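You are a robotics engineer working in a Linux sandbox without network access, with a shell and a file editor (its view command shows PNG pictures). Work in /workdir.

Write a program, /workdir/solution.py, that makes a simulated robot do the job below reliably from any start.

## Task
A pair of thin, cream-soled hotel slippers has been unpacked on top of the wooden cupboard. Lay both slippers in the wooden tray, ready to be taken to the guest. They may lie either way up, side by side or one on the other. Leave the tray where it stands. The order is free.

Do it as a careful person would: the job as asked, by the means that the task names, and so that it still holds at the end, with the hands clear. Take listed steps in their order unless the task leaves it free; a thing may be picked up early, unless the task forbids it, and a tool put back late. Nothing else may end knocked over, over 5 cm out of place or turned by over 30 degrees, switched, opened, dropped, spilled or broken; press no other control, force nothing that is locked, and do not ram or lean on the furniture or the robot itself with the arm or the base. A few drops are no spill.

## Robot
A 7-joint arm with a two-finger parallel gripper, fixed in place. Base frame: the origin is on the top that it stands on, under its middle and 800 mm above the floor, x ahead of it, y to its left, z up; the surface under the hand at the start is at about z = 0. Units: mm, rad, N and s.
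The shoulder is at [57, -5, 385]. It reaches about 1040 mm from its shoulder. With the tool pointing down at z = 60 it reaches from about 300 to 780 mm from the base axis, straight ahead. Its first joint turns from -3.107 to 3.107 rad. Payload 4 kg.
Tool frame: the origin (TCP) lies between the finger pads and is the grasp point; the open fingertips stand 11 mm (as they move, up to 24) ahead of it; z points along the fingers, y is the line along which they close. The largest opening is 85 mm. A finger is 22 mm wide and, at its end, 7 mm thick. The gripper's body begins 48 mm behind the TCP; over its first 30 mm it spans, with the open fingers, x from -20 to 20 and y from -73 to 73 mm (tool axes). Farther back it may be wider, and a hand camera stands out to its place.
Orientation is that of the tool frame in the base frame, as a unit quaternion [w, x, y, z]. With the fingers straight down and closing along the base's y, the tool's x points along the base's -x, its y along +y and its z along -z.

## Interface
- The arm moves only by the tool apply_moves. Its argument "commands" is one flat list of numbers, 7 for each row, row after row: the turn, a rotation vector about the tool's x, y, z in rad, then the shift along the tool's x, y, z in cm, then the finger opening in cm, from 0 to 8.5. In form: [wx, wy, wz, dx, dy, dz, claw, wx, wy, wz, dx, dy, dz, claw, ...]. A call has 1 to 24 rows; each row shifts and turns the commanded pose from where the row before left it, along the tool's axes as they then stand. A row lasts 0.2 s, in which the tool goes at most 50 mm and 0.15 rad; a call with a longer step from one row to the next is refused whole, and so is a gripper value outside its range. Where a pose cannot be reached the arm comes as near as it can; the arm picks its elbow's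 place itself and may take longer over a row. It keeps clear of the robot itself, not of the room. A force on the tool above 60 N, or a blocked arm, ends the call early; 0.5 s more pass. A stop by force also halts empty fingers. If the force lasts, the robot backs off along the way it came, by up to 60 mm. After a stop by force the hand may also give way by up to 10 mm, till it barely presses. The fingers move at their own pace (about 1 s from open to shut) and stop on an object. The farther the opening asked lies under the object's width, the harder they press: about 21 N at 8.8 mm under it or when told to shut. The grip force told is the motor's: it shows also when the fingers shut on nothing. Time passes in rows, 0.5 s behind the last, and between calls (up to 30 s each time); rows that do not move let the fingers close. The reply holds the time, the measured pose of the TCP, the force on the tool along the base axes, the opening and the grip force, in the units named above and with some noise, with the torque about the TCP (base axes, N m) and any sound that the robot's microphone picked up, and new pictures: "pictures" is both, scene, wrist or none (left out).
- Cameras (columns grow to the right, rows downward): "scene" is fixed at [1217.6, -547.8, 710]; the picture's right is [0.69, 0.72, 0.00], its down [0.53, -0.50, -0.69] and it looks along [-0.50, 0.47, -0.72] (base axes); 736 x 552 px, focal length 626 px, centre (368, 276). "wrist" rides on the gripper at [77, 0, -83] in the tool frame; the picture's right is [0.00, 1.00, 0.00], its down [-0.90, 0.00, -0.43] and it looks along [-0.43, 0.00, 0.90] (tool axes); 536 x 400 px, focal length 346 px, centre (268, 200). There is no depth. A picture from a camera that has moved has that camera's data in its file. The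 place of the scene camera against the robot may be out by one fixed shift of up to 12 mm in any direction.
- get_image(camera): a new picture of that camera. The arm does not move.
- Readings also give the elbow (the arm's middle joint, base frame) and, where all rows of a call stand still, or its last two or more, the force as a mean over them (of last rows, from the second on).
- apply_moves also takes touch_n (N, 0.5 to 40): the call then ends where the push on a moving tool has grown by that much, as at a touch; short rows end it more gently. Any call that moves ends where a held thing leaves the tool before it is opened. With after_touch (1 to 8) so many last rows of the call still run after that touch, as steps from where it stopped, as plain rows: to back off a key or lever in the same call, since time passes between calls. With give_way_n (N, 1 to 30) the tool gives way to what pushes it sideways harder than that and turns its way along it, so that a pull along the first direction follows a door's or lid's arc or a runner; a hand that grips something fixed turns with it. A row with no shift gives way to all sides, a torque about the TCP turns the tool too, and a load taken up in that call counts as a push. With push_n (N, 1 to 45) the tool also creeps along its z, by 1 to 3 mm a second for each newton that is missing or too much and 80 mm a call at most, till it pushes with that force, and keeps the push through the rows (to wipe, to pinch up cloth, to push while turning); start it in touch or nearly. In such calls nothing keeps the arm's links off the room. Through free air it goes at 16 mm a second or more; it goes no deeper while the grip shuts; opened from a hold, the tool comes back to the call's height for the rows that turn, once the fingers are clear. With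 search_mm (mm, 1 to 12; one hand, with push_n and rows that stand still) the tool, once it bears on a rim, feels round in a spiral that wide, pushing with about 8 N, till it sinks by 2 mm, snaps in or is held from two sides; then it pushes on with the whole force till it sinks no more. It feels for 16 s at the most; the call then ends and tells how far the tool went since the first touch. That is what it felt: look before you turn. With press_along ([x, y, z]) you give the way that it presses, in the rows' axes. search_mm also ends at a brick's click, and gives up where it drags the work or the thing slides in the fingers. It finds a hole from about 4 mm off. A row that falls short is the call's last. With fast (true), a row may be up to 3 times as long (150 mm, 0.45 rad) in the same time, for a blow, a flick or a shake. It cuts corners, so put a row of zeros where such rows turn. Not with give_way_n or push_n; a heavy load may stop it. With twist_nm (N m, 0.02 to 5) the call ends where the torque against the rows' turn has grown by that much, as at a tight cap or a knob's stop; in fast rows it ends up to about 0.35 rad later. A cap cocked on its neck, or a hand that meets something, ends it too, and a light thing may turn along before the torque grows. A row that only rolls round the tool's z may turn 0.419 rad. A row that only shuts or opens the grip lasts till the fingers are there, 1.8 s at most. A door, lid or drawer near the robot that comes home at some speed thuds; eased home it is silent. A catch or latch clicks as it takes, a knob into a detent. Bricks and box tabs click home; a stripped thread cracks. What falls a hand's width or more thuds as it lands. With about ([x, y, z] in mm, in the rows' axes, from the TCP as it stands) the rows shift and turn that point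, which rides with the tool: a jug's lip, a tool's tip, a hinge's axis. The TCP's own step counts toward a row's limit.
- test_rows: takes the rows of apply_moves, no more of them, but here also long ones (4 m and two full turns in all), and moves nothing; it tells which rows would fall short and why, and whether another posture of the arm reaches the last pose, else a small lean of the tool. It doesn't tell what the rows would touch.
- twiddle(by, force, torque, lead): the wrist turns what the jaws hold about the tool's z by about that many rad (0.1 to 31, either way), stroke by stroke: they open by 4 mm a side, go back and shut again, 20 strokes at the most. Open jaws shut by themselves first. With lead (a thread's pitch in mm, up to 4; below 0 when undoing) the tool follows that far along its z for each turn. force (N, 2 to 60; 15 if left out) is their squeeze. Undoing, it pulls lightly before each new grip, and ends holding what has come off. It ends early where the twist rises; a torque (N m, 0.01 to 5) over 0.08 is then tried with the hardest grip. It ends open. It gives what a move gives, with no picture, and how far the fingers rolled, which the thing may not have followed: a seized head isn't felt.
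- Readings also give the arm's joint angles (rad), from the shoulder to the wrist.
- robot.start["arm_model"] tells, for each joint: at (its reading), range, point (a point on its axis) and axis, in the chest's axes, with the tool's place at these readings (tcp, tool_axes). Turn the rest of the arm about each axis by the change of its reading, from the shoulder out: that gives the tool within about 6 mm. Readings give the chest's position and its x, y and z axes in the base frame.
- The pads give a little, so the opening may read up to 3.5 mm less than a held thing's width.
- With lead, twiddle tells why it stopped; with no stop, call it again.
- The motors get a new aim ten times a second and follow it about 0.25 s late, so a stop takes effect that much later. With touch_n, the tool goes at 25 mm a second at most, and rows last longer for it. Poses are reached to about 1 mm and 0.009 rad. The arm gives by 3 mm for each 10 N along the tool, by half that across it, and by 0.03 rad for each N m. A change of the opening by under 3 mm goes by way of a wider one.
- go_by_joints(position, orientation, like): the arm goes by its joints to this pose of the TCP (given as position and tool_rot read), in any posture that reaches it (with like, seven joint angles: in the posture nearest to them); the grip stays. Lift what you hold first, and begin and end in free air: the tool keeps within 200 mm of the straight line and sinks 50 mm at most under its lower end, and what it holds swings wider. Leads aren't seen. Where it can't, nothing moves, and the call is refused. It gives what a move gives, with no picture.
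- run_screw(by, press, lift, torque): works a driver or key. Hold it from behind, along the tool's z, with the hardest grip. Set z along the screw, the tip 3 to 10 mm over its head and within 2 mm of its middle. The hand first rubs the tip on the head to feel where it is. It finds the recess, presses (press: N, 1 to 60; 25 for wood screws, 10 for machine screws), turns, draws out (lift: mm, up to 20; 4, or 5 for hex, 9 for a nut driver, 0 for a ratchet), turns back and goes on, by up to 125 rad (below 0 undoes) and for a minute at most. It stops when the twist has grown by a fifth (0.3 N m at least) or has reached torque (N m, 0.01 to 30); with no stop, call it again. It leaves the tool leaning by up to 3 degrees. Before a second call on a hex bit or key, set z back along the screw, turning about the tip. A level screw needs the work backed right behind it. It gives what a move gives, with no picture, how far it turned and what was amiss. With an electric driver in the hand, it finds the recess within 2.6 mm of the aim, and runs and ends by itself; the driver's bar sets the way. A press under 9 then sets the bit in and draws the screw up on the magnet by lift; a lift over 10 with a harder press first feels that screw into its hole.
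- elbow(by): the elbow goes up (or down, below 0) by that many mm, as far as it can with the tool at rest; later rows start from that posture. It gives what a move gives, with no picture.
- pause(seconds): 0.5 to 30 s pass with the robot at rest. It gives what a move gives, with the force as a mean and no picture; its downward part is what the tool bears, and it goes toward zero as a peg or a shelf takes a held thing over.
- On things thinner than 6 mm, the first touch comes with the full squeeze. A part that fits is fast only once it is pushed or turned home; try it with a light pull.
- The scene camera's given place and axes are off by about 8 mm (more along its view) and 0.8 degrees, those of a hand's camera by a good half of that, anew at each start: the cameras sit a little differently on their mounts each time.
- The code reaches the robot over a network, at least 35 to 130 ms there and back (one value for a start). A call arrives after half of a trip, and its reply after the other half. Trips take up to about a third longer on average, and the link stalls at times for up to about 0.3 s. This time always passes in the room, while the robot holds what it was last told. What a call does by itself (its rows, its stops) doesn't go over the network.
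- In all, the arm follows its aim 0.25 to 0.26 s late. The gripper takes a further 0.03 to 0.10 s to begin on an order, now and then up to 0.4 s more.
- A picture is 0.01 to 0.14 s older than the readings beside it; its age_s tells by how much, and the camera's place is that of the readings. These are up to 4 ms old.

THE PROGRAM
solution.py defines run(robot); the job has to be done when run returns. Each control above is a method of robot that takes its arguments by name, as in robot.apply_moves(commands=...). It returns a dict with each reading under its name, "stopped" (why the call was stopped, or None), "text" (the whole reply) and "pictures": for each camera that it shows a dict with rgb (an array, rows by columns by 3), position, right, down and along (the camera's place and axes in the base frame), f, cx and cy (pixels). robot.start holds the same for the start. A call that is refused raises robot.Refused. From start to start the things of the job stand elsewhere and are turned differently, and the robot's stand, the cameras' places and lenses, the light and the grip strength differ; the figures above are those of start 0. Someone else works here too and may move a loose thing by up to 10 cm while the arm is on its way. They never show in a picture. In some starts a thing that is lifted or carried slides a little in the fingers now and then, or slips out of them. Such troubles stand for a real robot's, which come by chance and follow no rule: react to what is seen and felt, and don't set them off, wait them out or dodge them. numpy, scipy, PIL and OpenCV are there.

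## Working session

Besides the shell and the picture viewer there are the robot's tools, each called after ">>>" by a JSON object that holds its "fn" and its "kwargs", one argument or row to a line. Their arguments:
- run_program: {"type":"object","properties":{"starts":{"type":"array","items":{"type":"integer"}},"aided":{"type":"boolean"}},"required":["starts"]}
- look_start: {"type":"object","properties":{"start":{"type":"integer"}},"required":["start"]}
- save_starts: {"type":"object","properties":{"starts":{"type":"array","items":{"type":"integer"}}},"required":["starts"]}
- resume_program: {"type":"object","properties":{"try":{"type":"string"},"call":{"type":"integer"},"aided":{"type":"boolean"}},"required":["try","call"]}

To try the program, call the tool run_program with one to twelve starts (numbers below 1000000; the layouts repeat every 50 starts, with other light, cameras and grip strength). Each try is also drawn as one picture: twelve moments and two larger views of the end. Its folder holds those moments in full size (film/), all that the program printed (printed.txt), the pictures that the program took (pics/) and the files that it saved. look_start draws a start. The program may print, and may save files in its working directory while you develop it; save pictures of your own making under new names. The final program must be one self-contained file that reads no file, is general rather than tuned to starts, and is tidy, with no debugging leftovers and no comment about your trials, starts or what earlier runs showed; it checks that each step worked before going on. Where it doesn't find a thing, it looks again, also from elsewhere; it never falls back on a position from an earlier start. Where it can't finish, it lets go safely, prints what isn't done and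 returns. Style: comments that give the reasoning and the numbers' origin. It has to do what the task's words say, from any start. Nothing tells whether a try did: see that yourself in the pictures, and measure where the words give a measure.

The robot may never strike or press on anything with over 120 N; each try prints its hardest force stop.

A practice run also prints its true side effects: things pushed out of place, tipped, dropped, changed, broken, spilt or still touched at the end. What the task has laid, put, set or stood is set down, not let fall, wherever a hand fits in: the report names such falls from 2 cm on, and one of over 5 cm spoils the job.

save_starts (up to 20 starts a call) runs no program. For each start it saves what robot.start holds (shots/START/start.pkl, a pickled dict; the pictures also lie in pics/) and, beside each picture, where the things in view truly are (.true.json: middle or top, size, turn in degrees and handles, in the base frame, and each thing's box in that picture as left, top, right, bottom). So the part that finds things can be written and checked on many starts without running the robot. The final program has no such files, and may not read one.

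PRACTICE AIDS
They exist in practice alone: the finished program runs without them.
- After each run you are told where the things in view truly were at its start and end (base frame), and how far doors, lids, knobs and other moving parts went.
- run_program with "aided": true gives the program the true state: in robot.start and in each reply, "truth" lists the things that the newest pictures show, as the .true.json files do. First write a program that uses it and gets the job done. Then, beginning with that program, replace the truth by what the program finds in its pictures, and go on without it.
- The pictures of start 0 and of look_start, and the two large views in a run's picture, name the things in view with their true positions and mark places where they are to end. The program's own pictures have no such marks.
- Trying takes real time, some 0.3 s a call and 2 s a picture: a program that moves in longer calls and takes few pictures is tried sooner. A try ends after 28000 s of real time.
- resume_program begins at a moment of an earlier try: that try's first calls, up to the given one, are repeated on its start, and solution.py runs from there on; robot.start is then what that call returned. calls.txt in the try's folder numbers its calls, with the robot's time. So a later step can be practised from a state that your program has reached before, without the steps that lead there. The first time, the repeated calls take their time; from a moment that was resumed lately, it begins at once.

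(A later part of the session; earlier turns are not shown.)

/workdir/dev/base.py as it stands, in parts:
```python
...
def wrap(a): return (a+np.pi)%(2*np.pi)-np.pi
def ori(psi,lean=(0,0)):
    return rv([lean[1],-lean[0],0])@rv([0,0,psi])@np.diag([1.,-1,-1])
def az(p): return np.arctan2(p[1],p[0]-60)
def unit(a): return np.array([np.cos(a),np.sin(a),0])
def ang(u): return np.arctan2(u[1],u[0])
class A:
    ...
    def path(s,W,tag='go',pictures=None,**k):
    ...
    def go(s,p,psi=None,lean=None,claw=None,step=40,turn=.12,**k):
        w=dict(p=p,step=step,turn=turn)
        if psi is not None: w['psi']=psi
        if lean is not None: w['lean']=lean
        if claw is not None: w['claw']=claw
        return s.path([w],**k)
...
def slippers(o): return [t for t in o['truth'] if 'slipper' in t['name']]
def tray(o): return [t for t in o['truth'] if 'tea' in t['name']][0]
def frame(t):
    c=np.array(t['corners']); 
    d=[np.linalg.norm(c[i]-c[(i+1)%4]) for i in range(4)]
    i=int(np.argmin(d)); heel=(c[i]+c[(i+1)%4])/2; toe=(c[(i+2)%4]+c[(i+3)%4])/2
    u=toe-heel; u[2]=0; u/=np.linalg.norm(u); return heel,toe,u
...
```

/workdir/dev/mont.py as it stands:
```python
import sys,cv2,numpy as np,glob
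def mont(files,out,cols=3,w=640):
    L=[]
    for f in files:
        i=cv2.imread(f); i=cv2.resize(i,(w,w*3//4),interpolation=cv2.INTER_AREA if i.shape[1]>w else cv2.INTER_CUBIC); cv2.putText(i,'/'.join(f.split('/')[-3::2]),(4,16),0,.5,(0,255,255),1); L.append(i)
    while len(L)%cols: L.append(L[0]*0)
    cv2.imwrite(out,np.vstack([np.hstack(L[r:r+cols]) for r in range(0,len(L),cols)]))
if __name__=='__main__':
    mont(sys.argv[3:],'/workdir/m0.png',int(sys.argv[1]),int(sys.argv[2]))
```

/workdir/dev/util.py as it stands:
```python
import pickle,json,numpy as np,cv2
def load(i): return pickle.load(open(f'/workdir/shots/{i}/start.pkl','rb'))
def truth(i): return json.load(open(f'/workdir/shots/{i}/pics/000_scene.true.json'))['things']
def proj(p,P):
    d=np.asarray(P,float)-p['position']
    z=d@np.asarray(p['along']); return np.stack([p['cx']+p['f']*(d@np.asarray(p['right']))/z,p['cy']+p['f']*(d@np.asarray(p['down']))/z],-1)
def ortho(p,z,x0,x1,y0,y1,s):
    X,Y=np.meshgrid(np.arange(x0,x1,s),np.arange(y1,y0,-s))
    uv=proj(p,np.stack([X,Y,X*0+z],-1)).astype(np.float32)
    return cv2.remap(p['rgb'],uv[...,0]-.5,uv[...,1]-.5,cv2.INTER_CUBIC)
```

View /workdir/m1.png

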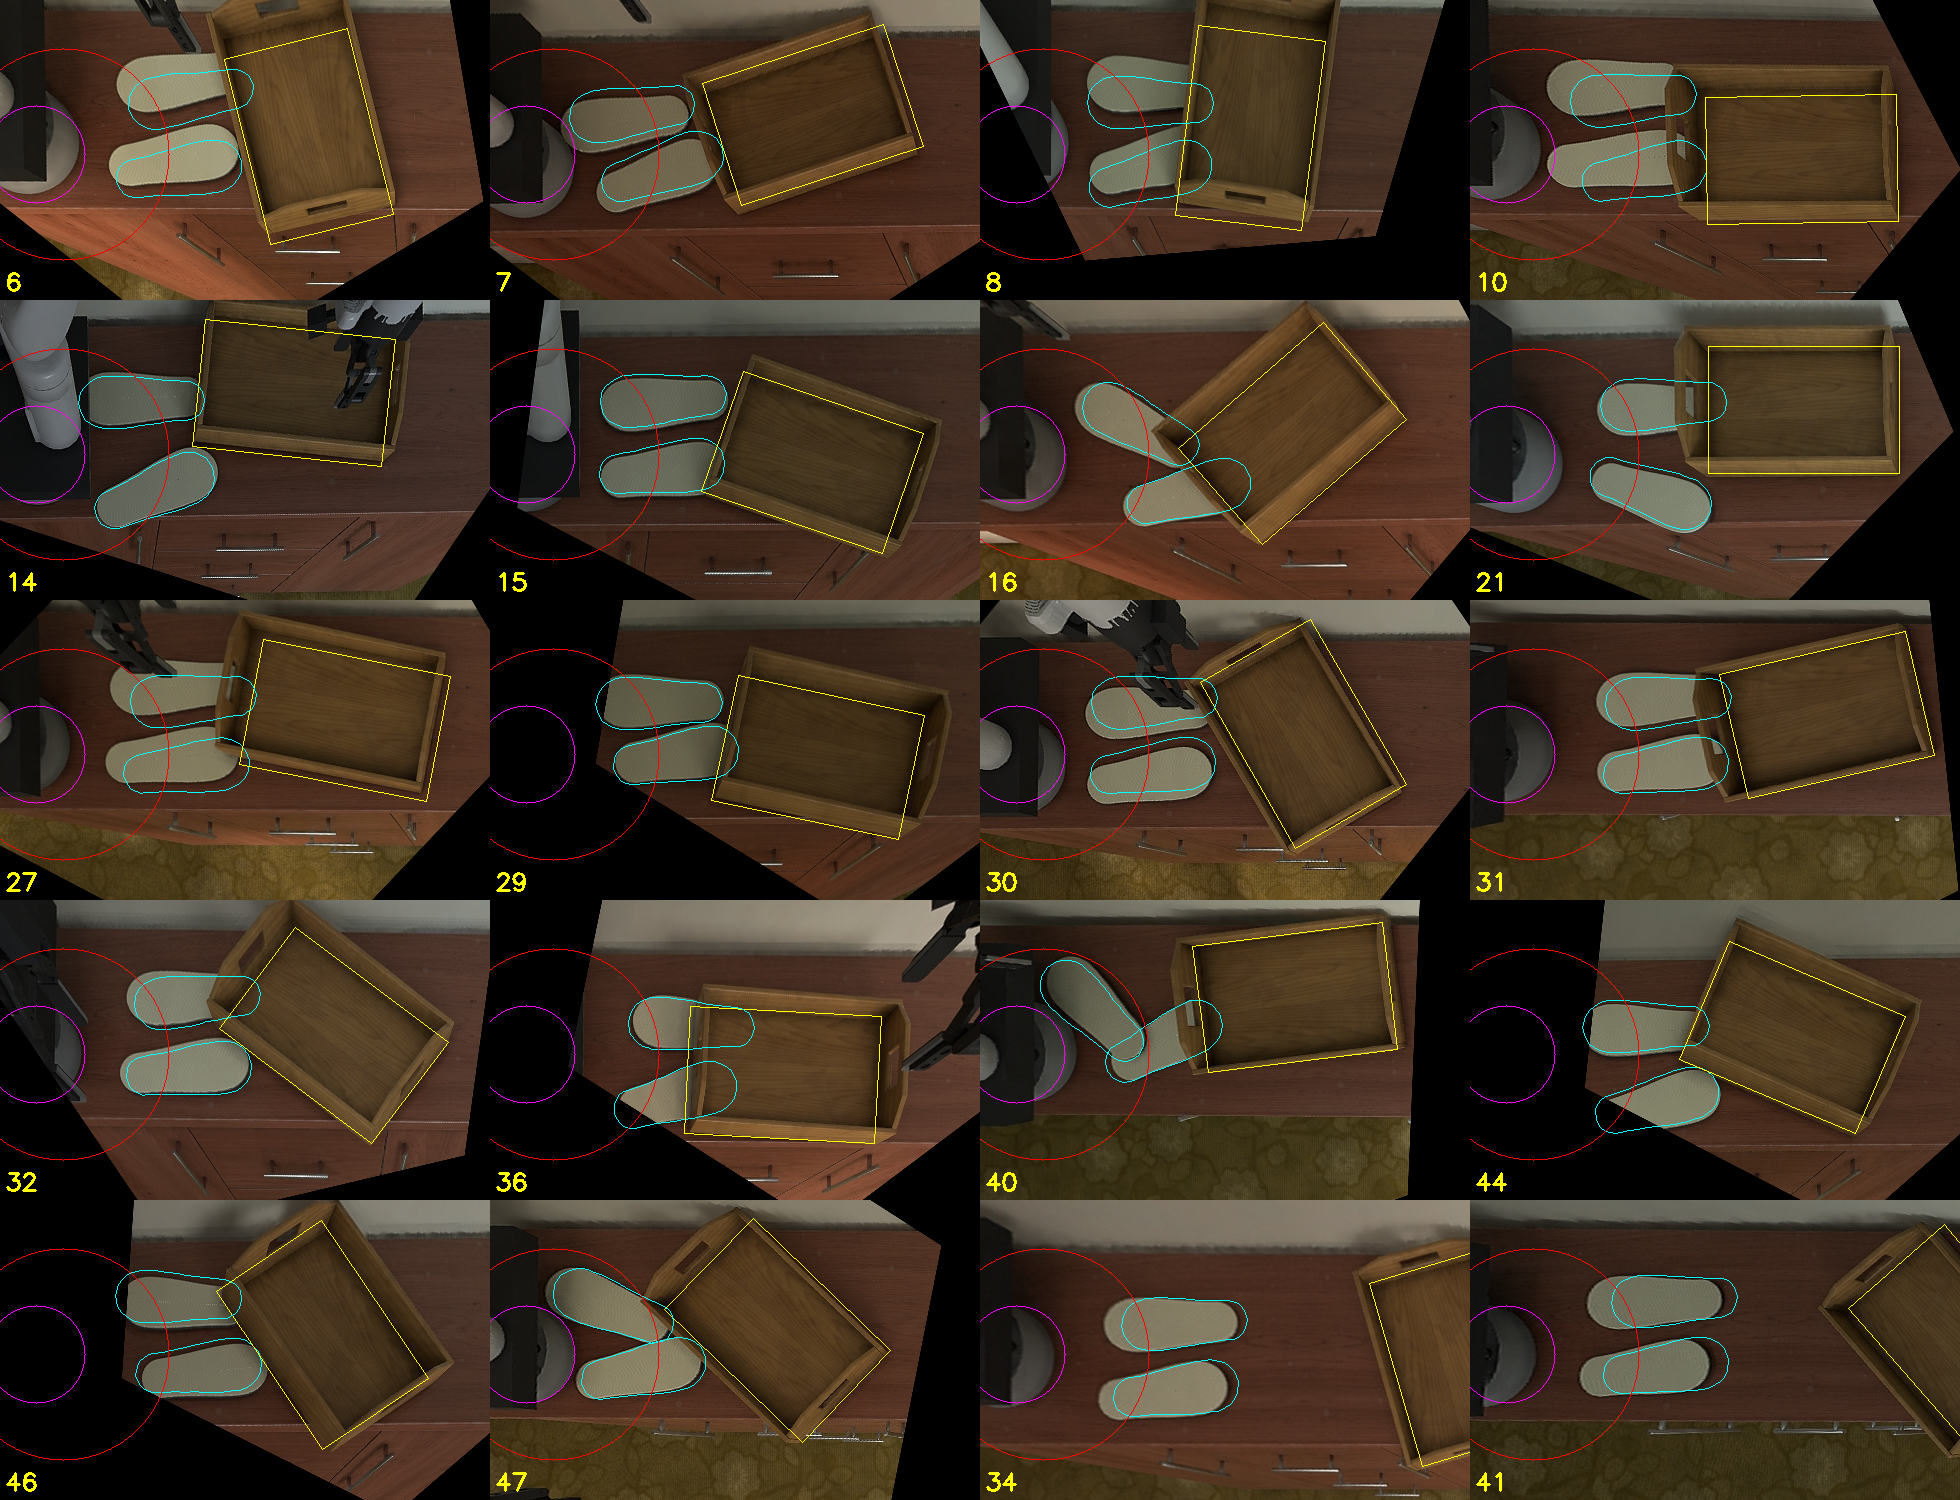

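View /workdir/m0.png

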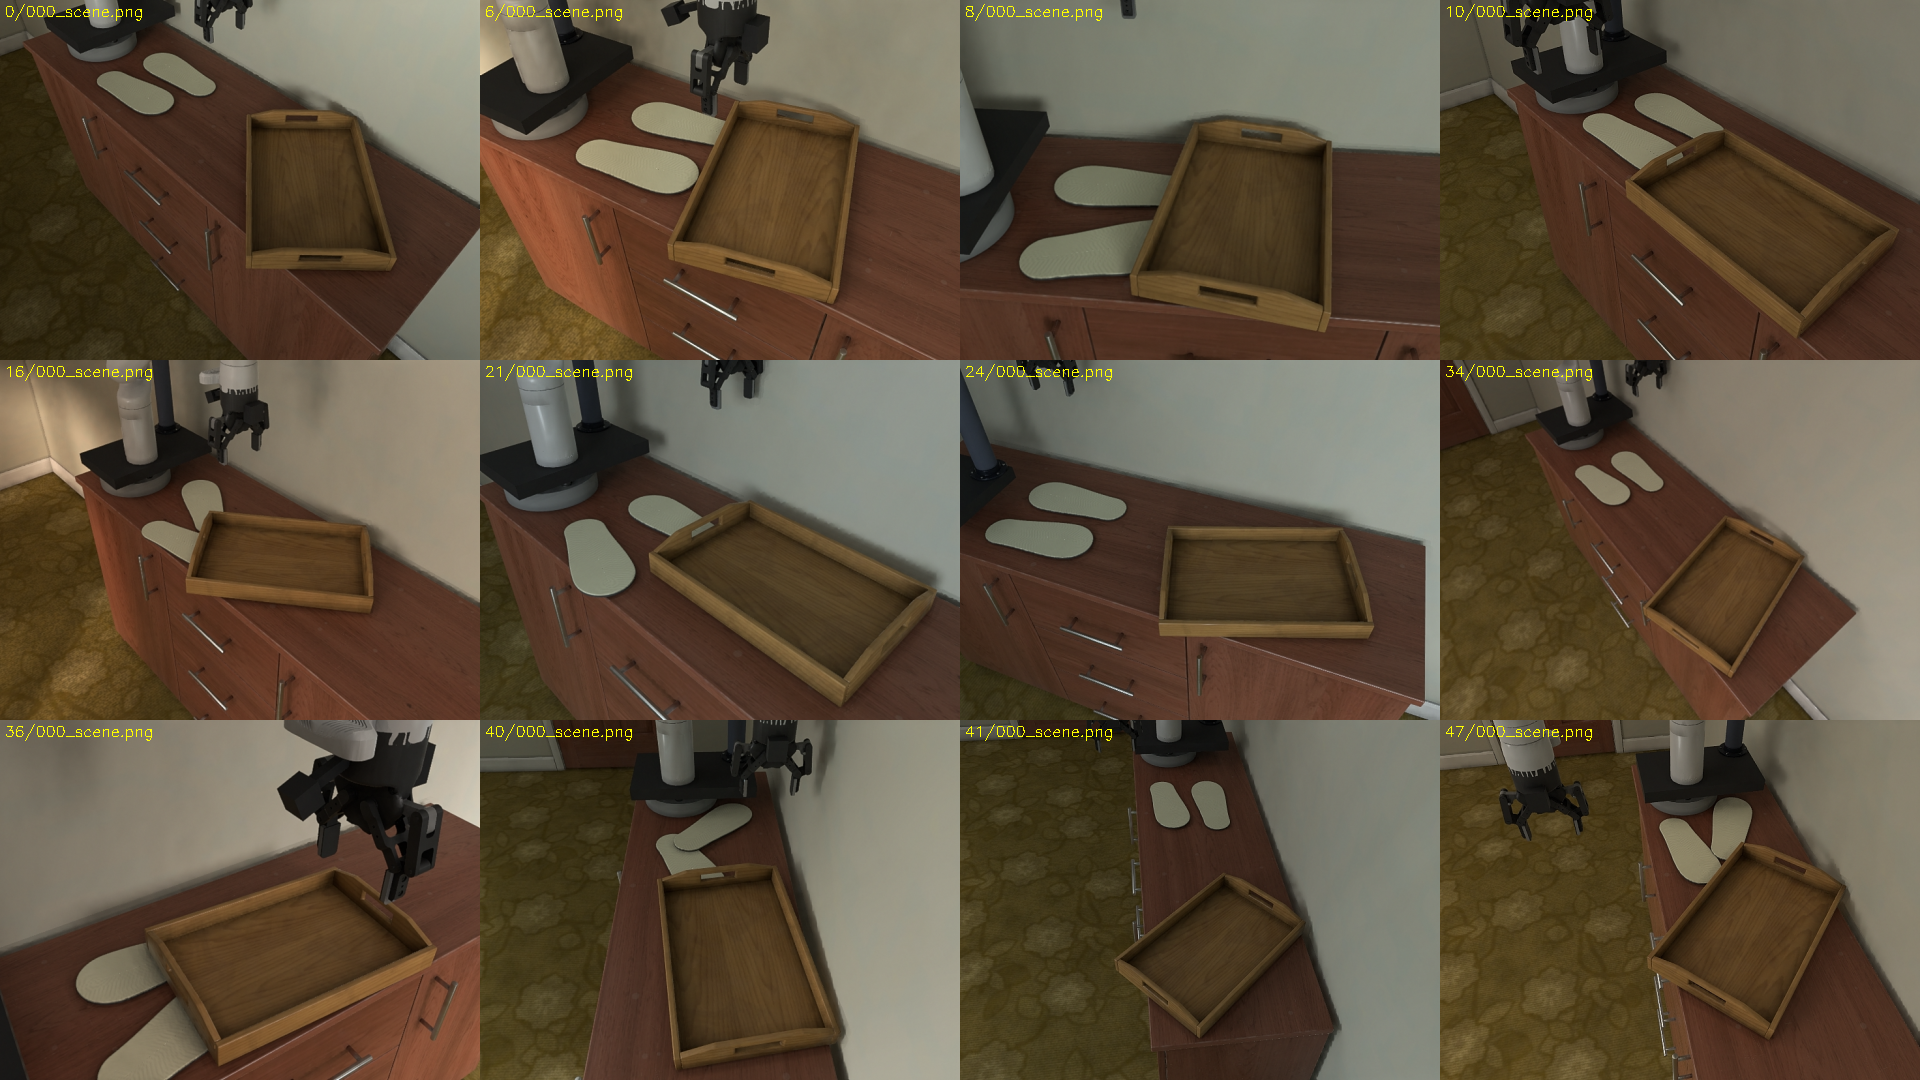

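```bash
cd /workdir; cat > dev/e7.py <<'EOF'
import pickle
def view(a,P,h):
    P=np.array([P[0],P[1],0.]); b=az(P); u=unit(b)
    for th in np.radians(np.arange(15,55,2.5)):
        R=ori(b,u[:2]*th); cam=P+u*h*np.tan(np.radians(20.5)-th)+[0,0,h]
        p=cam-R@[77,0,-83]; w=p-R[:,2]*309.5
        if np.linalg.norm(w-[60,0,385])<690: break
    return p,b,u[:2]*th
def run(robot):
    a=A(robot); a.q=True; L=[robot.start]
    s=robot.start['pictures']['scene']; aim=np.array(s['position'])-np.array(s['along'])*s['position'][2]/s['along'][2]
    print('aim',aim,'start',a.p)
    b=az(a.p); P=np.array([60,0,0])+unit(az(aim))*280
    L.append(a.go(*view(a,P,520),step=48,turn=.145,pictures='wrist'))
    T=tray(robot.start)
    L.append(a.go(*view(a,T['top'],520),step=48,turn=.145,pictures='wrist'))
    S=[frame(t) for t in slippers(L[1])]
    h,t,u=max(S,key=lambda f:np.hypot(f[0][0]-60,f[0][1]))
    if np.hypot(h[0]-60,h[1])>260:
        g=h+u*5; g[2]=95; psi=az(g)+wrap(ang(-u)-az(g))
        a.go(g+[0,0,100],psi,(0,0),step=48,turn=.145); L.append(a.path([dict(p=g,n=3),dict(p=g)],pictures='both'))
    pickle.dump(L,open('d.pkl','wb'))
EOF
cat dev/base.py dev/e7.py > solution.py
```

```text
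(no output)
```

>>> {"fn": "run_program", "kwargs": {
  "starts": [0,6,7,8,10,14,16,24,34,36,40,47],
  "aided": true
}}

```text
start 0: the program ran to its end; ended at 13 s after 4 calls; force stops 0; side effects: none; picture: runs/013_start0/film.png
truly, at the start (base frame, mm): grey-edged slipper middle [312.0, -78.0, 6.0]; tea tray top [879.0, 2.0, 9.0], turned 136.0 degrees; grey-edged slipper middle [308.0, 69.0, 6.0]; wooden tray middle [879.0, 2.0, 31.0], turned 136.0 degrees; top amenity cupboard drawer middle [500.0, -46.0, -170.0], slid to 0.0 (shut 0.0, open 308.0)
truly, at the end (base frame, mm): grey-edged slipper middle [312.0, -78.0, 6.0]; tea tray top [879.0, 2.0, 9.0], turned 136.0 degrees; grey-edged slipper middle [308.0, 69.0, 6.0]; top amenity cupboard drawer middle [500.0, -46.0, -170.0], slid to 0.0 (shut 0.0, open 308.0)
truly, parts that move: top amenity cupboard drawer slides from 0 (shut) to 308 (open) mm: 0 at the start, 0 to 0 on the way, 0 at the end
aim [728.  -82.7   0. ] start [572.2  32.7 253.7]
go t 6.3 p [335.4 -33.3 421.1] psi-0.13 F [0.6, -1.0, 0.2] gap 84.9 gf 0.0 q [-0.3, -0.3, -0.1, 2.1, -0.1, 1.1, 0.1] 
go t 9.0 p [804.2  -0.4 412. ] psi0.00 F [0.8, -0.2, -0.7] gap 84.9 gf 0.2 q [-0.1, 0.8, -0.2, 0.7, 0.1, 1.2, -0.1] 
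go t 11.7 p [437.8  77.4 195.3] psi0.05 F [-0.8, 0.1, 0.3] gap 84.9 gf 0.2 q [0.1, 0.5, -0.2, 2.0, 0.2, 0.6, -0.3] 
go t 13.1 p [436.9  78.7  95.6] psi0.05 F [-0.6, -0.2, 0.4] gap 84.9 gf 0.1 q [0.1, 0.7, -0.1, 2.1, 0.2, 0.4, -0.4]

start 6: the program ran to its end; ended at 10 s after 4 calls; force stops 0; side effects: none; picture: runs/013_start6/film.png
truly, at the start (base frame, mm): grey-edged slipper middle [326.0, -36.0, 6.0]; tea tray top [600.0, 39.0, 13.0], turned 104.0 degrees; grey-edged slipper middle [329.0, 125.0, 6.0]; wooden tray middle [600.0, 39.0, 35.0], turned 104.0 degrees; top amenity cupboard drawer middle [550.0, 3.0, -170.0], slid to 0.0 (shut 0.0, open 308.0)
truly, at the end (base frame, mm): grey-edged slipper middle [326.0, -36.0, 6.0]; tea tray top [600.0, 39.0, 13.0], turned 104.0 degrees; grey-edged slipper middle [329.0, 125.0, 6.0]; wooden tray middle [600.0, 39.0, 35.0], turned 104.0 degrees; top amenity cupboard drawer middle [550.0, 3.0, -170.0], slid to 0.0 (shut 0.0, open 308.0)
truly, parts that move: top amenity cupboard drawer slides from 0 (shut) to 308 (open) mm: 0 at the start, 0 to 0 on the way, 0 at the end
aim [482.   47.7   0. ] start [540.7 -53.7 272.2]
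go t 5.2 p [336.7  31.7 419.7] psi0.12 F [-0.7, 0.5, 0.2] gap 85.2 gf 0.0 q [0.6, -0.3, 0.3, 2.1, 0.1, 1.1, -0.2] 
go t 7.1 p [598.6  38.7 419.3] psi0.08 F [-0.4, -0.5, 0.2] gap 85.2 gf 0.0 q [0.4, 0.4, 0.5, 1.4, -0.2, 1.2, 0.2] 
go t 8.9 p [454.4 151.3 192.5] psi0.18 F [0.6, 0.3, 0.5] gap 85.2 gf 0.0 q [0.6, 0.6, 0.4, 1.9, -0.3, 0.7, 0.1] 
go t 10.3 p [453.9 150.8  93.9] psi0.18 F [0.5, 0.1, 0.7] gap 85.2 gf 0.1 q [0.5, 0.8, 0.3, 2.0, -0.4, 0.5, 0.2]

start 7: the program ran to its end; ended at 10 s after 4 calls; force stops 0; side effects: none; picture: runs/013_start7/film.png
truly, at the start (base frame, mm): grey-edged slipper middle [310.0, -27.0, 6.0]; tea tray top [630.0, 87.0, 9.0], turned -162.0 degrees; grey-edged slipper middle [221.0, 93.0, 6.0]; wooden tray middle [630.0, 87.0, 31.0], turned -162.0 degrees
truly, at the end (base frame, mm): grey-edged slipper middle [310.0, -27.0, 6.0]; tea tray top [630.0, 87.0, 9.0], turned -162.0 degrees; grey-edged slipper middle [221.0, 93.0, 6.0]; wooden tray middle [630.0, 87.0, 31.0], turned -162.0 degrees; top amenity cupboard drawer middle [550.0, 3.0, -170.0], slid to 0.0 (shut 0.0, open 308.0)
truly, parts that move: top amenity cupboard drawer slides from 0 (shut) to 308 (open) mm: 0 at the start, 0 to 0 on the way, 0 at the end
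aim [496.4 118.    0. ] start [543.6   0.9 306.6]
go t 4.6 p [327.7  73.  419.3] psi0.26 F [-0.2, 0.3, 0.7] gap 85.1 gf 0.0 q [-0.5, -0.3, -0.5, 2.1, -0.2, 1.1, 0.3] 
go t 6.6 p [627.3  87.5 418.8] psi0.15 F [0.1, 0.1, 0.4] gap 85.1 gf 0.1 q [-0.2, 0.5, -0.6, 1.2, 0.3, 1.2, -0.2] 
go t 8.8 p [349.1 112.1 195.1] psi0.14 F [-0.5, -0.4, 0.0] gap 85.1 gf 0.1 q [-0.0, 0.4, -0.5, 2.2, 0.4, 0.6, -0.6] 
go t 10.2 p [348.9 111.1  95. ] psi0.14 F [-0.4, -0.3, -0.4] gap 85.1 gf 0.0 q [0.2, 0.7, -0.2, 2.3, 0.7, 0.2, -0.9]

start 8: the program ran to its end; ended at 10 s after 4 calls; force stops 0; side effects: none; picture: runs/013_start8/film.png
truly, at the start (base frame, mm): grey-edged slipper middle [307.0, -44.0, 6.0]; tea tray top [515.0, 58.0, 14.0], turned -97.0 degrees; grey-edged slipper middle [284.0, 114.0, 6.0]; wooden tray middle [516.0, 58.0, 36.0], turned -97.0 degrees
truly, at the end (base frame, mm): grey-edged slipper middle [307.0, -44.0, 6.0]; tea tray top [515.0, 58.0, 14.0], turned -97.0 degrees; grey-edged slipper middle [284.0, 114.0, 6.0]; wooden tray middle [516.0, 58.0, 36.0], turned -97.0 degrees; top amenity cupboard drawer middle [500.0, 3.0, -170.0], slid to 0.0 (shut 0.0, open 308.0)
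truly, parts that move: top amenity cupboard drawer slides from 0 (shut) to 308 (open) mm: 0 at the start, 0 to 0 on the way, 0 at the end
aim [435.9 194.9   0. ] start [316.3 203.6 323.6]
go t 4.4 p [306.3 127.4 420. ] psi0.48 F [-0.2, 0.2, 0.6] gap 85.2 gf 0.1 q [0.1, -0.3, -0.3, 2.1, -0.1, 1.1, 0.2] 
go t 6.2 p [512.7  57.9 419.6] psi0.13 F [-0.3, 0.5, -0.2] gap 85.2 gf 0.2 q [-0.0, 0.2, -0.2, 1.7, 0.0, 1.1, -0.0] 
go t 8.2 p [412.4 112.5 195.4] psi-0.01 F [-0.2, 0.3, 0.2] gap 85.2 gf 0.0 q [0.2, 0.5, -0.1, 2.1, 0.1, 0.6, -0.4] 
go t 9.6 p [412.6 112.2  94.9] psi-0.01 F [-0.4, 0.0, 0.1] gap 85.2 gf 0.1 q [0.3, 0.7, -0.1, 2.1, 0.2, 0.3, -0.5]

start 10: the program ran to its end; ended at 11 s after 4 calls; force stops 0; side effects: none; picture: runs/013_start10/film.png
truly, at the start (base frame, mm): grey-edged slipper middle [316.0, -39.0, 16.0]; tea tray top [651.0, -11.0, 12.0], turned -179.0 degrees; grey-edged slipper middle [268.0, 123.0, 6.0]; wooden tray middle [651.0, -11.0, 34.0], turned -179.0 degrees
truly, at the end (base frame, mm): grey-edged slipper middle [316.0, -39.0, 16.0]; tea tray top [651.0, -11.0, 12.0], turned -179.0 degrees; grey-edged slipper middle [268.0, 123.0, 6.0]; wooden tray middle [651.0, -11.0, 34.0], turned -179.0 degrees; top amenity cupboard drawer middle [550.0, 4.0, -170.0], slid to 0.0 (shut 0.0, open 308.0)
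truly, parts that move: top amenity cupboard drawer slides from 0 (shut) to 308 (open) mm: 0 at the start, 0 to 0 on the way, 0 at the end
aim [447.1 -17.9   0. ] start [ 481.1 -253.2  348.1]
go t 5.0 p [336.3 -12.9 419.4] psi-0.05 F [1.5, 0.4, -0.4] gap 85.3 gf 0.0 q [-0.1, -0.3, -0.0, 2.1, 0.0, 1.1, 0.0] 
go t 7.1 p [648.1 -10.  418.9] psi-0.02 F [-0.2, -0.5, 0.1] gap 85.3 gf 0.0 q [-0.0, 0.5, 0.0, 1.2, -0.0, 1.2, -0.0] 
go t 10.1 p [397.1 133.9 195.9] psi0.08 F [0.2, 0.0, -0.8] gap 85.3 gf 0.1 q [0.3, 0.5, -0.1, 2.1, 0.1, 0.6, -0.3] 
go t 11.4 p [396.4 132.6  94.9] psi0.08 F [-0.3, 0.3, -0.4] gap 85.3 gf 0.1 q [0.3, 0.7, -0.0, 2.1, 0.1, 0.3, -0.4]

start 14: the program ran to its end; ended at 13 s after 5 calls; force stops 0; side effects: none; picture: runs/013_start14/film.png
truly, at the start (base frame, mm): grey-edged slipper middle [271.0, -79.0, 6.0]; tea tray top [566.0, 135.0, 12.0], turned 174.0 degrees; grey-edged slipper middle [221.0, 116.0, 6.0]; wooden tray middle [567.0, 135.0, 34.0], turned 174.0 degrees
truly, at the end (base frame, mm): grey-edged slipper middle [271.0, -79.0, 6.0]; tea tray top [566.0, 135.0, 12.0], turned 174.0 degrees; grey-edged slipper middle [221.0, 116.0, 6.0]; wooden tray middle [567.0, 135.0, 34.0], turned 174.0 degrees; top amenity cupboard drawer middle [500.0, 3.0, -170.0], slid to 0.0 (shut 0.0, open 308.0)
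truly, parts that move: top amenity cupboard drawer slides from 0 (shut) to 308 (open) mm: 0 at the start, 0 to 0 on the way, 0 at the end
aim [440.9 180.1   0. ] start [542.6 -30.9 278.8]
go t 6.2 p [310.1 118.2 419.4] psi0.44 F [-0.2, 0.4, 0.0] gap 85.3 gf 0.0 q [0.8, -0.3, 0.2, 2.1, 0.1, 1.1, -0.1] 
go t 8.8 p [564.1 133.6 419.3] psi0.26 F [-0.3, -0.3, 0.7] gap 85.3 gf 0.0 q [0.5, 0.3, 0.4, 1.5, -0.2, 1.1, 0.1] 
go t 11.7 p [352.2 117.5 195.4] psi0.03 F [-0.3, 0.3, 0.4] gap 85.3 gf 0.0 q [0.7, 0.4, 0.4, 2.2, -0.3, 0.6, -0.1] 
go t 13.2 p [349.9 119.9  95.6] psi0.03 F [0.5, 0.1, 0.4] gap 85.3 gf 0.0 q [0.5, 0.7, 0.1, 2.3, -0.4, 0.2, 0.1]

start 16: the program ran to its end; ended at 12 s after 4 calls; force stops 0; side effects: none; picture: runs/013_start16/film.png
truly, at the start (base frame, mm): grey-edged slipper middle [391.0, -82.0, 6.0]; tea tray top [608.0, 46.0, 14.0], turned -139.0 degrees; grey-edged slipper middle [264.0, 70.0, 6.0]; wooden tray middle [608.0, 47.0, 36.0], turned -139.0 degrees
truly, at the end (base frame, mm): grey-edged slipper middle [391.0, -82.0, 6.0]; tea tray top [608.0, 46.0, 14.0], turned -139.0 degrees; grey-edged slipper middle [264.0, 70.0, 6.0]; wooden tray middle [608.0, 47.0, 36.0], turned -139.0 degrees; top amenity cupboard drawer middle [550.0, 3.0, -170.0], slid to 0.0 (shut 0.0, open 308.0)
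truly, parts that move: top amenity cupboard drawer slides from 0 (shut) to 308 (open) mm: 0 at the start, 0 to 0 on the way, 0 at the end
aim [453.9  34.7   0. ] start [542.6 -31.2 317.7]
go t 5.2 p [336.3  24.3 419.7] psi0.08 F [0.2, 0.0, 1.7] gap 85.2 gf 0.0 q [1.4, -0.5, 0.8, 2.1, 0.5, 1.3, -0.7] 
go t 8.0 p [604.1  44.9 418.8] psi0.08 F [0.6, -0.2, -0.1] gap 85.2 gf 0.0 q [2.5, -0.6, 1.9, 1.4, 0.7, 1.3, -0.5] 
go t 10.8 p [378.   11.9 193.6] psi-0.49 F [-0.9, 0.1, 0.3] gap 85.2 gf 0.0 q [2.4, -0.6, 2.2, 2.2, 0.8, 0.7, -1.3] 
go t 12.2 p [378.7  11.6  94.8] psi-0.49 F [-0.6, 0.7, 0.2] gap 85.2 gf 0.0 q [2.7, -0.8, 2.6, 2.3, 1.2, 0.4, -1.6]

start 24: the program ran to its end; ended at 8 s after 4 calls; force stops 1, the hardest at 68 N; side effects: none; picture: runs/013_start24/film.png
truly, at the start (base frame, mm): grey-edged slipper middle [28.0, 362.0, 6.0]; tea tray top [-21.0, 897.0, 9.0], turned -70.0 degrees; grey-edged slipper middle [-119.0, 358.0, 6.0]
truly, at the end (base frame, mm): grey-edged slipper middle [28.0, 362.0, 6.0]; tea tray top [-21.0, 897.0, 9.0], turned -70.0 degrees; grey-edged slipper middle [-119.0, 358.0, 6.0]; top amenity cupboard drawer middle [-4.0, 550.0, -170.0], slid to 0.0 (shut 0.0, open 308.0); wooden tray middle [-21.0, 897.0, 31.0], turned -70.0 degrees
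truly, parts that move: top amenity cupboard drawer slides from 0 (shut) to 308 (open) mm: 0 at the start, 0 to 0 on the way, 0 at the end
aim [-113.   716.6    0. ] start [-178.4  331.5  295.2]
go t 2.3 p [-143.5  318.2  320. ] psi2.88 F [-0.2, 0.5, 1.2] gap 85.1 gf 0.1 q [3.0, 0.3, 1.0, 1.9, -0.3, 1.0, 1.1] 
go t 3.7 p [-220.1  369.2  294.2] psi2.86 F [-0.4, 0.2, 0.5] gap 85.1 gf 0.1 q [2.7, 0.4, 0.7, 1.8, -0.5, 0.8, 1.1] stopped in row 4: the force on the tool passe
go t 6.2 p [-123.   486.5  196.5] psi1.62 F [0.3, 0.4, -0.7] gap 85.1 gf 0.1 q [2.5, 0.9, 0.9, 1.5, -0.7, 1.1, 0.3] 
go t 7.6 p [-120.3  485.    95.4] psi1.62 F [0.3, 0.2, -0.5] gap 85.1 gf 0.1 q [2.4, 1.0, 0.8, 1.6, -0.9, 0.9, 0.4]

start 34: the program ran to its end; ended at 13 s after 4 calls; force stops 0; side effects: none; picture: runs/013_start34/film.png
truly, at the start (base frame, mm): grey-edged slipper middle [362.0, -78.0, 6.0]; tea tray top [970.0, -6.0, 9.0], turned -74.0 degrees; grey-edged slipper middle [358.0, 69.0, 6.0]
truly, at the end (base frame, mm): grey-edged slipper middle [362.0, -78.0, 6.0]; tea tray top [970.0, -6.0, 9.0], turned -74.0 degrees; grey-edged slipper middle [358.0, 69.0, 6.0]; top amenity cupboard drawer middle [550.0, -47.0, -170.0], slid to 0.0 (shut 0.0, open 308.0)
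truly, parts that move: top amenity cupboard drawer slides from 0 (shut) to 308 (open) mm: 0 at the start, 0 to 0 on the way, 0 at the end
aim [725.6 -10.5  -0. ] start [338.6 163.9 291.3]
go t 5.0 p [337.2  -6.3 419.6] psi-0.02 F [-0.3, -0.5, 0.9] gap 85.2 gf 0.0 q [-0.4, -0.3, -0.3, 2.1, -0.1, 1.1, 0.2] 
go t 8.6 p [838.5  -5.2 408. ] psi-0.01 F [-0.6, -0.1, 0.6] gap 85.2 gf 0.0 q [-0.1, 0.8, -0.3, 0.8, 0.3, 1.0, -0.1] 
go t 11.8 p [486.1  76.2 195.3] psi0.05 F [0.1, -0.6, -0.1] gap 85.2 gf 0.0 q [-0.1, 0.6, -0.3, 1.8, 0.3, 0.7, -0.4] 
go t 13.1 p [487.   79.2  98.8] psi0.05 F [-0.4, 0.1, 0.6] gap 85.2 gf 0.0 q [0.0, 0.8, -0.2, 1.9, 0.3, 0.5, -0.4]

start 36: the program ran to its end; ended at 11 s after 4 calls; force stops 0; side effects: none; picture: runs/013_start36/film.png
truly, at the start (base frame, mm): grey-edged slipper middle [339.0, -91.0, 6.0]; tea tray top [564.0, -45.0, 14.0], turned 177.0 degrees; grey-edged slipper middle [352.0, 65.0, 6.0]; wooden tray middle [564.0, -45.0, 36.0], turned 177.0 degrees
truly, at the end (base frame, mm): grey-edged slipper middle [339.0, -91.0, 6.0]; tea tray top [564.0, -45.0, 14.0], turned 177.0 degrees; grey-edged slipper middle [352.0, 65.0, 6.0]; wooden tray middle [564.0, -45.0, 36.0], turned 177.0 degrees; top amenity cupboard drawer middle [550.0, -47.0, -170.0], slid to 0.0 (shut 0.0, open 308.0)
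truly, parts that move: top amenity cupboard drawer slides from 0 (shut) to 308 (open) mm: 0 at the start, 0 to 0 on the way, 0 at the end
aim [589.8 139.4   0. ] start [ 477.5 -248.6  348.3]
go t 5.4 p [328.3  70.3 419.4] psi0.26 F [-0.3, -0.4, 0.3] gap 85.0 gf 0.1 q [0.0, -0.3, -0.1, 2.1, -0.1, 1.1, 0.1] 
go t 7.3 p [562.  -46.7 419. ] psi-0.09 F [0.0, 0.0, 0.5] gap 85.0 gf 0.1 q [-0.1, 0.3, 0.0, 1.5, -0.0, 1.1, 0.0] 
go t 9.2 p [481.5  59.6 196.1] psi-0.05 F [-0.7, -0.5, -0.6] gap 85.0 gf 0.1 q [0.1, 0.6, -0.0, 1.9, 0.0, 0.7, -0.2] 
go t 10.6 p [482.5  59.3  95.7] psi-0.05 F [0.4, 0.1, 0.3] gap 85.0 gf 0.1 q [0.1, 0.8, -0.0, 1.9, 0.0, 0.4, -0.2]

start 40: the program ran to its end; ended at 7 s after 2 calls; force stops 0; side effects: none; picture: runs/013_start40/film.png
truly, at the start (base frame, mm): grey-edged slipper middle [334.0, 32.0, 6.0]; tea tray top [614.0, 125.0, 13.0], turned 7.0 degrees; grey-edged slipper middle [160.0, 103.0, 8.0]; wooden tray middle [615.0, 125.0, 35.0], turned 7.0 degrees
truly, at the end (base frame, mm): grey-edged slipper middle [334.0, 32.0, 6.0]; tea tray top [614.0, 125.0, 13.0], turned 7.0 degrees; grey-edged slipper middle [160.0, 103.0, 8.0]; wooden tray middle [615.0, 125.0, 35.0], turned 7.0 degrees
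aim [460.  108.4  -0. ] start [415.  198.1 270.8]
go t 4.6 p [326.3  72.1 419.4] psi0.26 F [-0.1, 0.2, -0.4] gap 85.1 gf 0.1 q [-0.0, -0.3, -0.2, 2.1, -0.1, 1.1, 0.1] 
go t 6.6 p [612.  124.3 419.3] psi0.22 F [0.2, 1.3, 0.8] gap 85.1 gf 0.1 q [0.1, 0.4, -0.2, 1.3, 0.1, 1.2, -0.1]

start 47: the program ran to its end; ended at 8 s after 2 calls; force stops 0; side effects: none; picture: runs/013_start47/film.png
truly, at the start (base frame, mm): grey-edged slipper middle [269.0, -33.0, 6.0]; tea tray top [553.0, 53.0, 12.0], turned 136.0 degrees; grey-edged slipper middle [181.0, 108.0, 6.0]
truly, at the end (base frame, mm): grey-edged slipper middle [269.0, -33.0, 6.0]; tea tray top [553.0, 53.0, 12.0], turned 136.0 degrees; grey-edged slipper middle [181.0, 108.0, 6.0]; wooden tray middle [553.0, 53.0, 34.0], turned 136.0 degrees
aim [420.6 -90.3   0. ] start [ 420.3 -335.4  245.2]
go t 5.5 p [329.7 -65.9 419.7] psi-0.25 F [0.3, -0.7, -1.1] gap 85.1 gf 0.0 q [-0.4, -0.3, -0.1, 2.1, -0.0, 1.1, 0.0] 
go t 7.6 p [549.2  52.7 419.7] psi0.11 F [-0.2, -0.2, 0.7] gap 85.1 gf 0.0 q [-0.1, 0.3, -0.3, 1.5, 0.1, 1.1, -0.1]
```

```bash
cd /workdir; cat runs/013_start24/calls.txt | cut -c1-300; python3 -c "
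import pickle,numpy as np
L=pickle.load(open('runs/013_start24/d.pkl','rb'))
for o in L[:3]: print(o['text'][:900]); print()
import sys; sys.path.insert(0,'dev')
from util import *
for i in range(50):
    s=load(i); print(i,np.round(s['position']),np.round(s['joint angles'],1),np.round(s['elbow']))
"
```

```text
1 2.3 s apply_moves
2 3.7 s apply_moves
3 6.2 s apply_moves
4 7.6 s apply_moves
t: 0.0
position: [-178.4, 331.5, 295.2]
tool_rot: [0.0, 0.0, 1.0, 0.001]
contact_force: [0.4, 0.3, -0.6]
wrist_torque: [-0.03, 0.04, -0.03]
finger_gap: 85.1
grip_force: 0.1
joint angles: [2.515, 0.368, 0.436, 1.817, -0.182, 0.995, 1.136]
elbow: [-60.0, 94.0, 775.1]
chest position: [0.1, 0.1, 384.7]
chest axes: [[1.0, 0.0, 0.0], [0.0, 1.0, 0.0], [0.0, 0.0, 1.0]]

t: 2.3
position: [-143.5, 318.2, 320.0]
tool_rot: [-0.011, 0.132, 0.991, 0.026]
contact_force: [-0.2, 0.5, 1.2]
wrist_torque: [0.01, 0.02, 0.03]
finger_gap: 85.1
grip_force: 0.1
joint angles: [2.955, 0.325, 1.04, 1.925, -0.321, 1.014, 1.096]
elbow: [-73.5, 32.0, 782.7]
out of reach, approached as far as the arm can: row 3 (row 3: the arm would meet the robot's body; short by 22.0 mm and 0.14 rad)
joints allow a turn about the tool's z of: [4.189, 0.0]
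the forearm leant on something, up to 11 N
chest position: [0.1, 0.1, 384.7]
chest axes: [[1.0, 0.0, 0.0], [0.0, 1.0, 0.0], [0.0, 0.0, 1.0]]

t: 3.7
position: [-220.1, 369.2, 294.2]
tool_rot: [-0.089, 0.141, 0.985, 0.048]
contact_force: [-0.4, 0.2, 0.5]
wrist_torque: [0.01, -0.01, -0.03]
finger_gap: 85.1
grip_force: 0.1
joint angles: [2.695, 0.41, 0.716, 1.848, -0.482, 0.846, 1.112]
elbow: [-91.2, 81.8, 769.7]
joints allow a turn about the tool's z of: [4.712, -0.873]
the forearm leant on something, up to 6 N
chest position: [-0.0, 0.2, 384.7]
chest axes: [[1.0, 0.0001, 0.0], [-0.0001, 1.0, 0.0], [0.0, 0.0, 1.0]]
stops so far: 1, the hardest at 68 N
stopped in row 4: the force on the tool passed its limit at 68 N (the readings are from after the stop); the commanded pose is now the measured one

0 [572.  33. 254.] [-0.5  0.9 -1.1  1.5  0.8  1.3  2.5] [ 340. -160.  653.]
1 [500. 212. 295.] [ 0.1  0.6 -0.6  1.5  0.3  1.1  2.4] [291.  18. 734.]
2 [ 395. -276.  343.] [-0.5  0.4  0.2  1.6 -0.1  1.2 -2.4] [182. -80. 780.]
3 [415. 206. 295.] [ 0.2  0.4 -0.5  1.8  0.2  1.   2.4] [224.  21. 772.]
4 [ 528. -127.  259.] [ 0.2  0.6  0.8  1.6 -0.5  1.1 -2.4] [313.  47. 719.]
5 [ 434. -327.  288.] [-0.6  0.5  0.1  1.5 -0.1  1.1 -2.4] [ 232. -136.  744.]
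6 [541. -54. 272.] [ 0.4  0.6  0.8  1.6 -0.5  1.1 -2.6] [295.  84. 722.]
7 [544.   1. 307.] [-0.6  0.7 -1.   1.5  0.6  1.2  2.6] [ 282. -145.  710.]
8 [316. 204. 324.] [ 0.3  0.2 -0.4  2.   0.1  1.   2.4] [127.  17. 801.]
9 [464. 188. 277.] [ 0.   0.5 -0.6  1.7  0.3  1.   2.4] [267.   1. 751.]
10 [ 481. -253.  348.] [-0.3  0.5  0.4  1.4 -0.2  1.3 -2.4] [250. -61. 754.]
11 [ 474. -265.  318.] [-0.3  0.5  0.4  1.5 -0.2  1.2 -2.4] [258. -70. 747.]
12 [545. 118. 334.] [-0.3  0.7 -0.9  1.4  0.5  1.3  2.5] [306. -70. 714.]
13 [539.  67. 250.] [-0.4  0.8 -0.9  1.6  0.7  1.1  2.4] [ 324. -120.  687.]
14 [543. -31. 279.] [ 0.4  0.6  0.8  1.6 -0.5  1.1 -2.7] [292.  95. 726.]
15 [495.  39. 341.] [-0.3  0.4 -0.6  1.6  0.3  1.2  2.8] [222. -66. 766.]
16 [543. -31. 318.] [ 0.7  0.9  1.4  1.5 -0.9  1.5 -2.3] [319. 190. 656.]
17 [542. -31. 332.] [ 0.4  0.6  0.8  1.5 -0.4  1.3 -2.7] [269.  94. 738.]
18 [527. 132. 276.] [-0.2  0.7 -0.8  1.6  0.6  1.2  2.4] [318. -64. 710.]
19 [543.  34. 260.] [-0.5  0.8 -1.   1.6  0.7  1.2  2.5] [ 317. -153.  681.]
20 [498.  -2. 341.] [ 0.6  0.4  0.8  1.6 -0.3  1.2 -2.8] [218.  91. 766.]
21 [402. 223. 268.] [ 0.3  0.4 -0.4  1.8  0.2  0.9  2.4] [230.  43. 770.]
22 [539. -69. 250.] [ 0.4  0.7  0.8  1.6 -0.5  1.1 -2.5] [309.  85. 712.]
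23 [419. 114. 321.] [-0.4  0.4 -0.9  1.8  0.3  1.1  2.5] [203. -64. 777.]
24 [-178.  332.  295.] [ 2.5  0.4  0.4  1.8 -0.2  1.   1.1] [-60.  94. 775.]
25 [ 498. -217.  331.] [-0.1  0.5  0.6  1.5 -0.3  1.2 -2.4] [271. -30. 748.]
26 [498. -16. 341.] [ 0.5  0.4  0.9  1.6 -0.4  1.2 -2.8] [222.  92. 760.]
27 [543.  25. 305.] [-0.5  0.7 -1.   1.5  0.6  1.3  2.6] [ 292. -138.  707.]
28 [ 424. -339.  320.] [-0.7  0.5  0.1  1.5 -0.1  1.2 -2.3] [ 217. -138.  751.]
29 [520. 158. 265.] [-0.1  0.7 -0.7  1.6  0.5  1.1  2.4] [316. -36. 718.]
30 [557.  39. 266.] [-0.5  0.8 -1.   1.5  0.7  1.2  2.5] [ 323. -146.  677.]
31 [499. 216. 315.] [ 0.1  0.6 -0.6  1.5  0.3  1.2  2.4] [285.  14. 737.]
32 [ 372. -319.  295.] [-0.7  0.4  0.1  1.7 -0.   1.  -2.3] [ 187. -123.  766.]
33 [558. -89. 318.] [ 0.3  0.7  0.9  1.4 -0.5  1.3 -2.5] [307.  80. 715.]
34 [339. 164. 291.] [-0.   0.2 -0.6  2.   0.2  0.9  2.4] [160.  -8. 796.]
35 [410. 208. 297.] [ 0.2  0.4 -0.5  1.8  0.2  1.   2.4] [223.  18. 775.]
36 [ 478. -249.  348.] [-0.3  0.5  0.4  1.4 -0.2  1.2 -2.5] [242. -63. 759.]
37 [485.  90. 348.] [-0.5  0.6 -1.1  1.6  0.5  1.3  2.4] [ 258. -113.  738.]
38 [482. 145. 277.] [-0.2  0.6 -0.8  1.7  0.4  1.1  2.4] [284. -41. 739.]
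39 [496.  28. 340.] [-0.3  0.4 -0.6  1.6  0.3  1.2  2.8] [221. -66. 774.]
40 [415. 198. 271.] [ 0.2  0.4 -0.5  1.8  0.3  0.9  2.4] [235.  20. 768.]
41 [ 508. -177.  316.] [ 0.1  0.5  0.7  1.5 -0.4  1.2 -2.4] [281.   8. 744.]
42 [490.  78. 340.] [-0.4  0.5 -0.9  1.6  0.4  1.2  2.6] [239. -85. 752.]
43 [338. 166. 279.] [ 0.   0.3 -0.6  2.1  0.2  0.9  2.4] [167.  -3. 790.]
44 [500. 124. 304.] [-0.2  0.6 -0.8  1.6  0.4  1.1  2.5] [281. -62. 738.]
45 [544.  12. 285.] [-0.6  0.8 -1.   1.5  0.7  1.2  2.6] [ 298. -154.  696.]
46 [501. 210. 312.] [ 0.1  0.6 -0.6  1.5  0.3  1.2  2.4] [292.  10. 740.]
47 [ 420. -335.  245.] [-0.7  0.6  0.1  1.6 -0.1  1.  -2.3] [ 239. -151.  731.]
48 [522. 151. 320.] [-0.2  0.6 -0.8  1.5  0.5  1.2  2.4] [298. -52. 729.]
49 [517.  66. 319.] [-0.5  0.7 -1.1  1.6  0.6  1.3  2.4] [ 291. -138.  710.]
```

View /workdir/runs/013_start24/film.png

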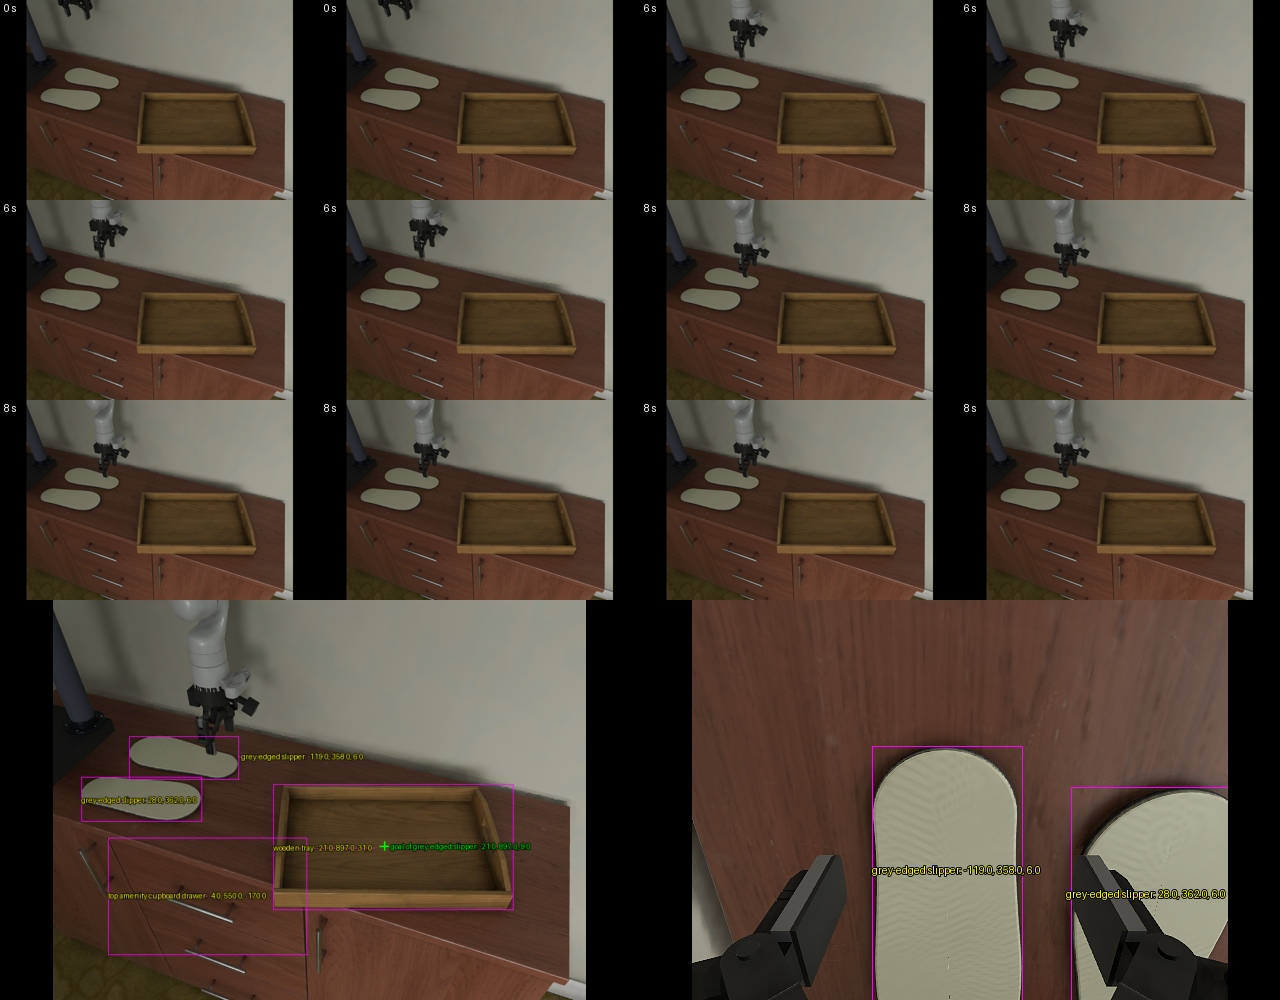

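```bash
cd /workdir; ls runs/013_start0/pics; python3 dev/mont.py 4 490 $(for i in 0 7 8 10 14 16 34 36 40 47; do ls runs/013_start$i/pics/00[12]_wrist.png; done)
```

```text
000_scene.json
000_scene.png
000_wrist.json
000_wrist.png
001_wrist.json
001_wrist.png
003_wrist.json
003_wrist.png
006_scene.json
006_scene.png
006_wrist.json
006_wrist.pngls: cannot access 'runs/013_start14/pics/00[12]_wrist.png': No such file or directory
```

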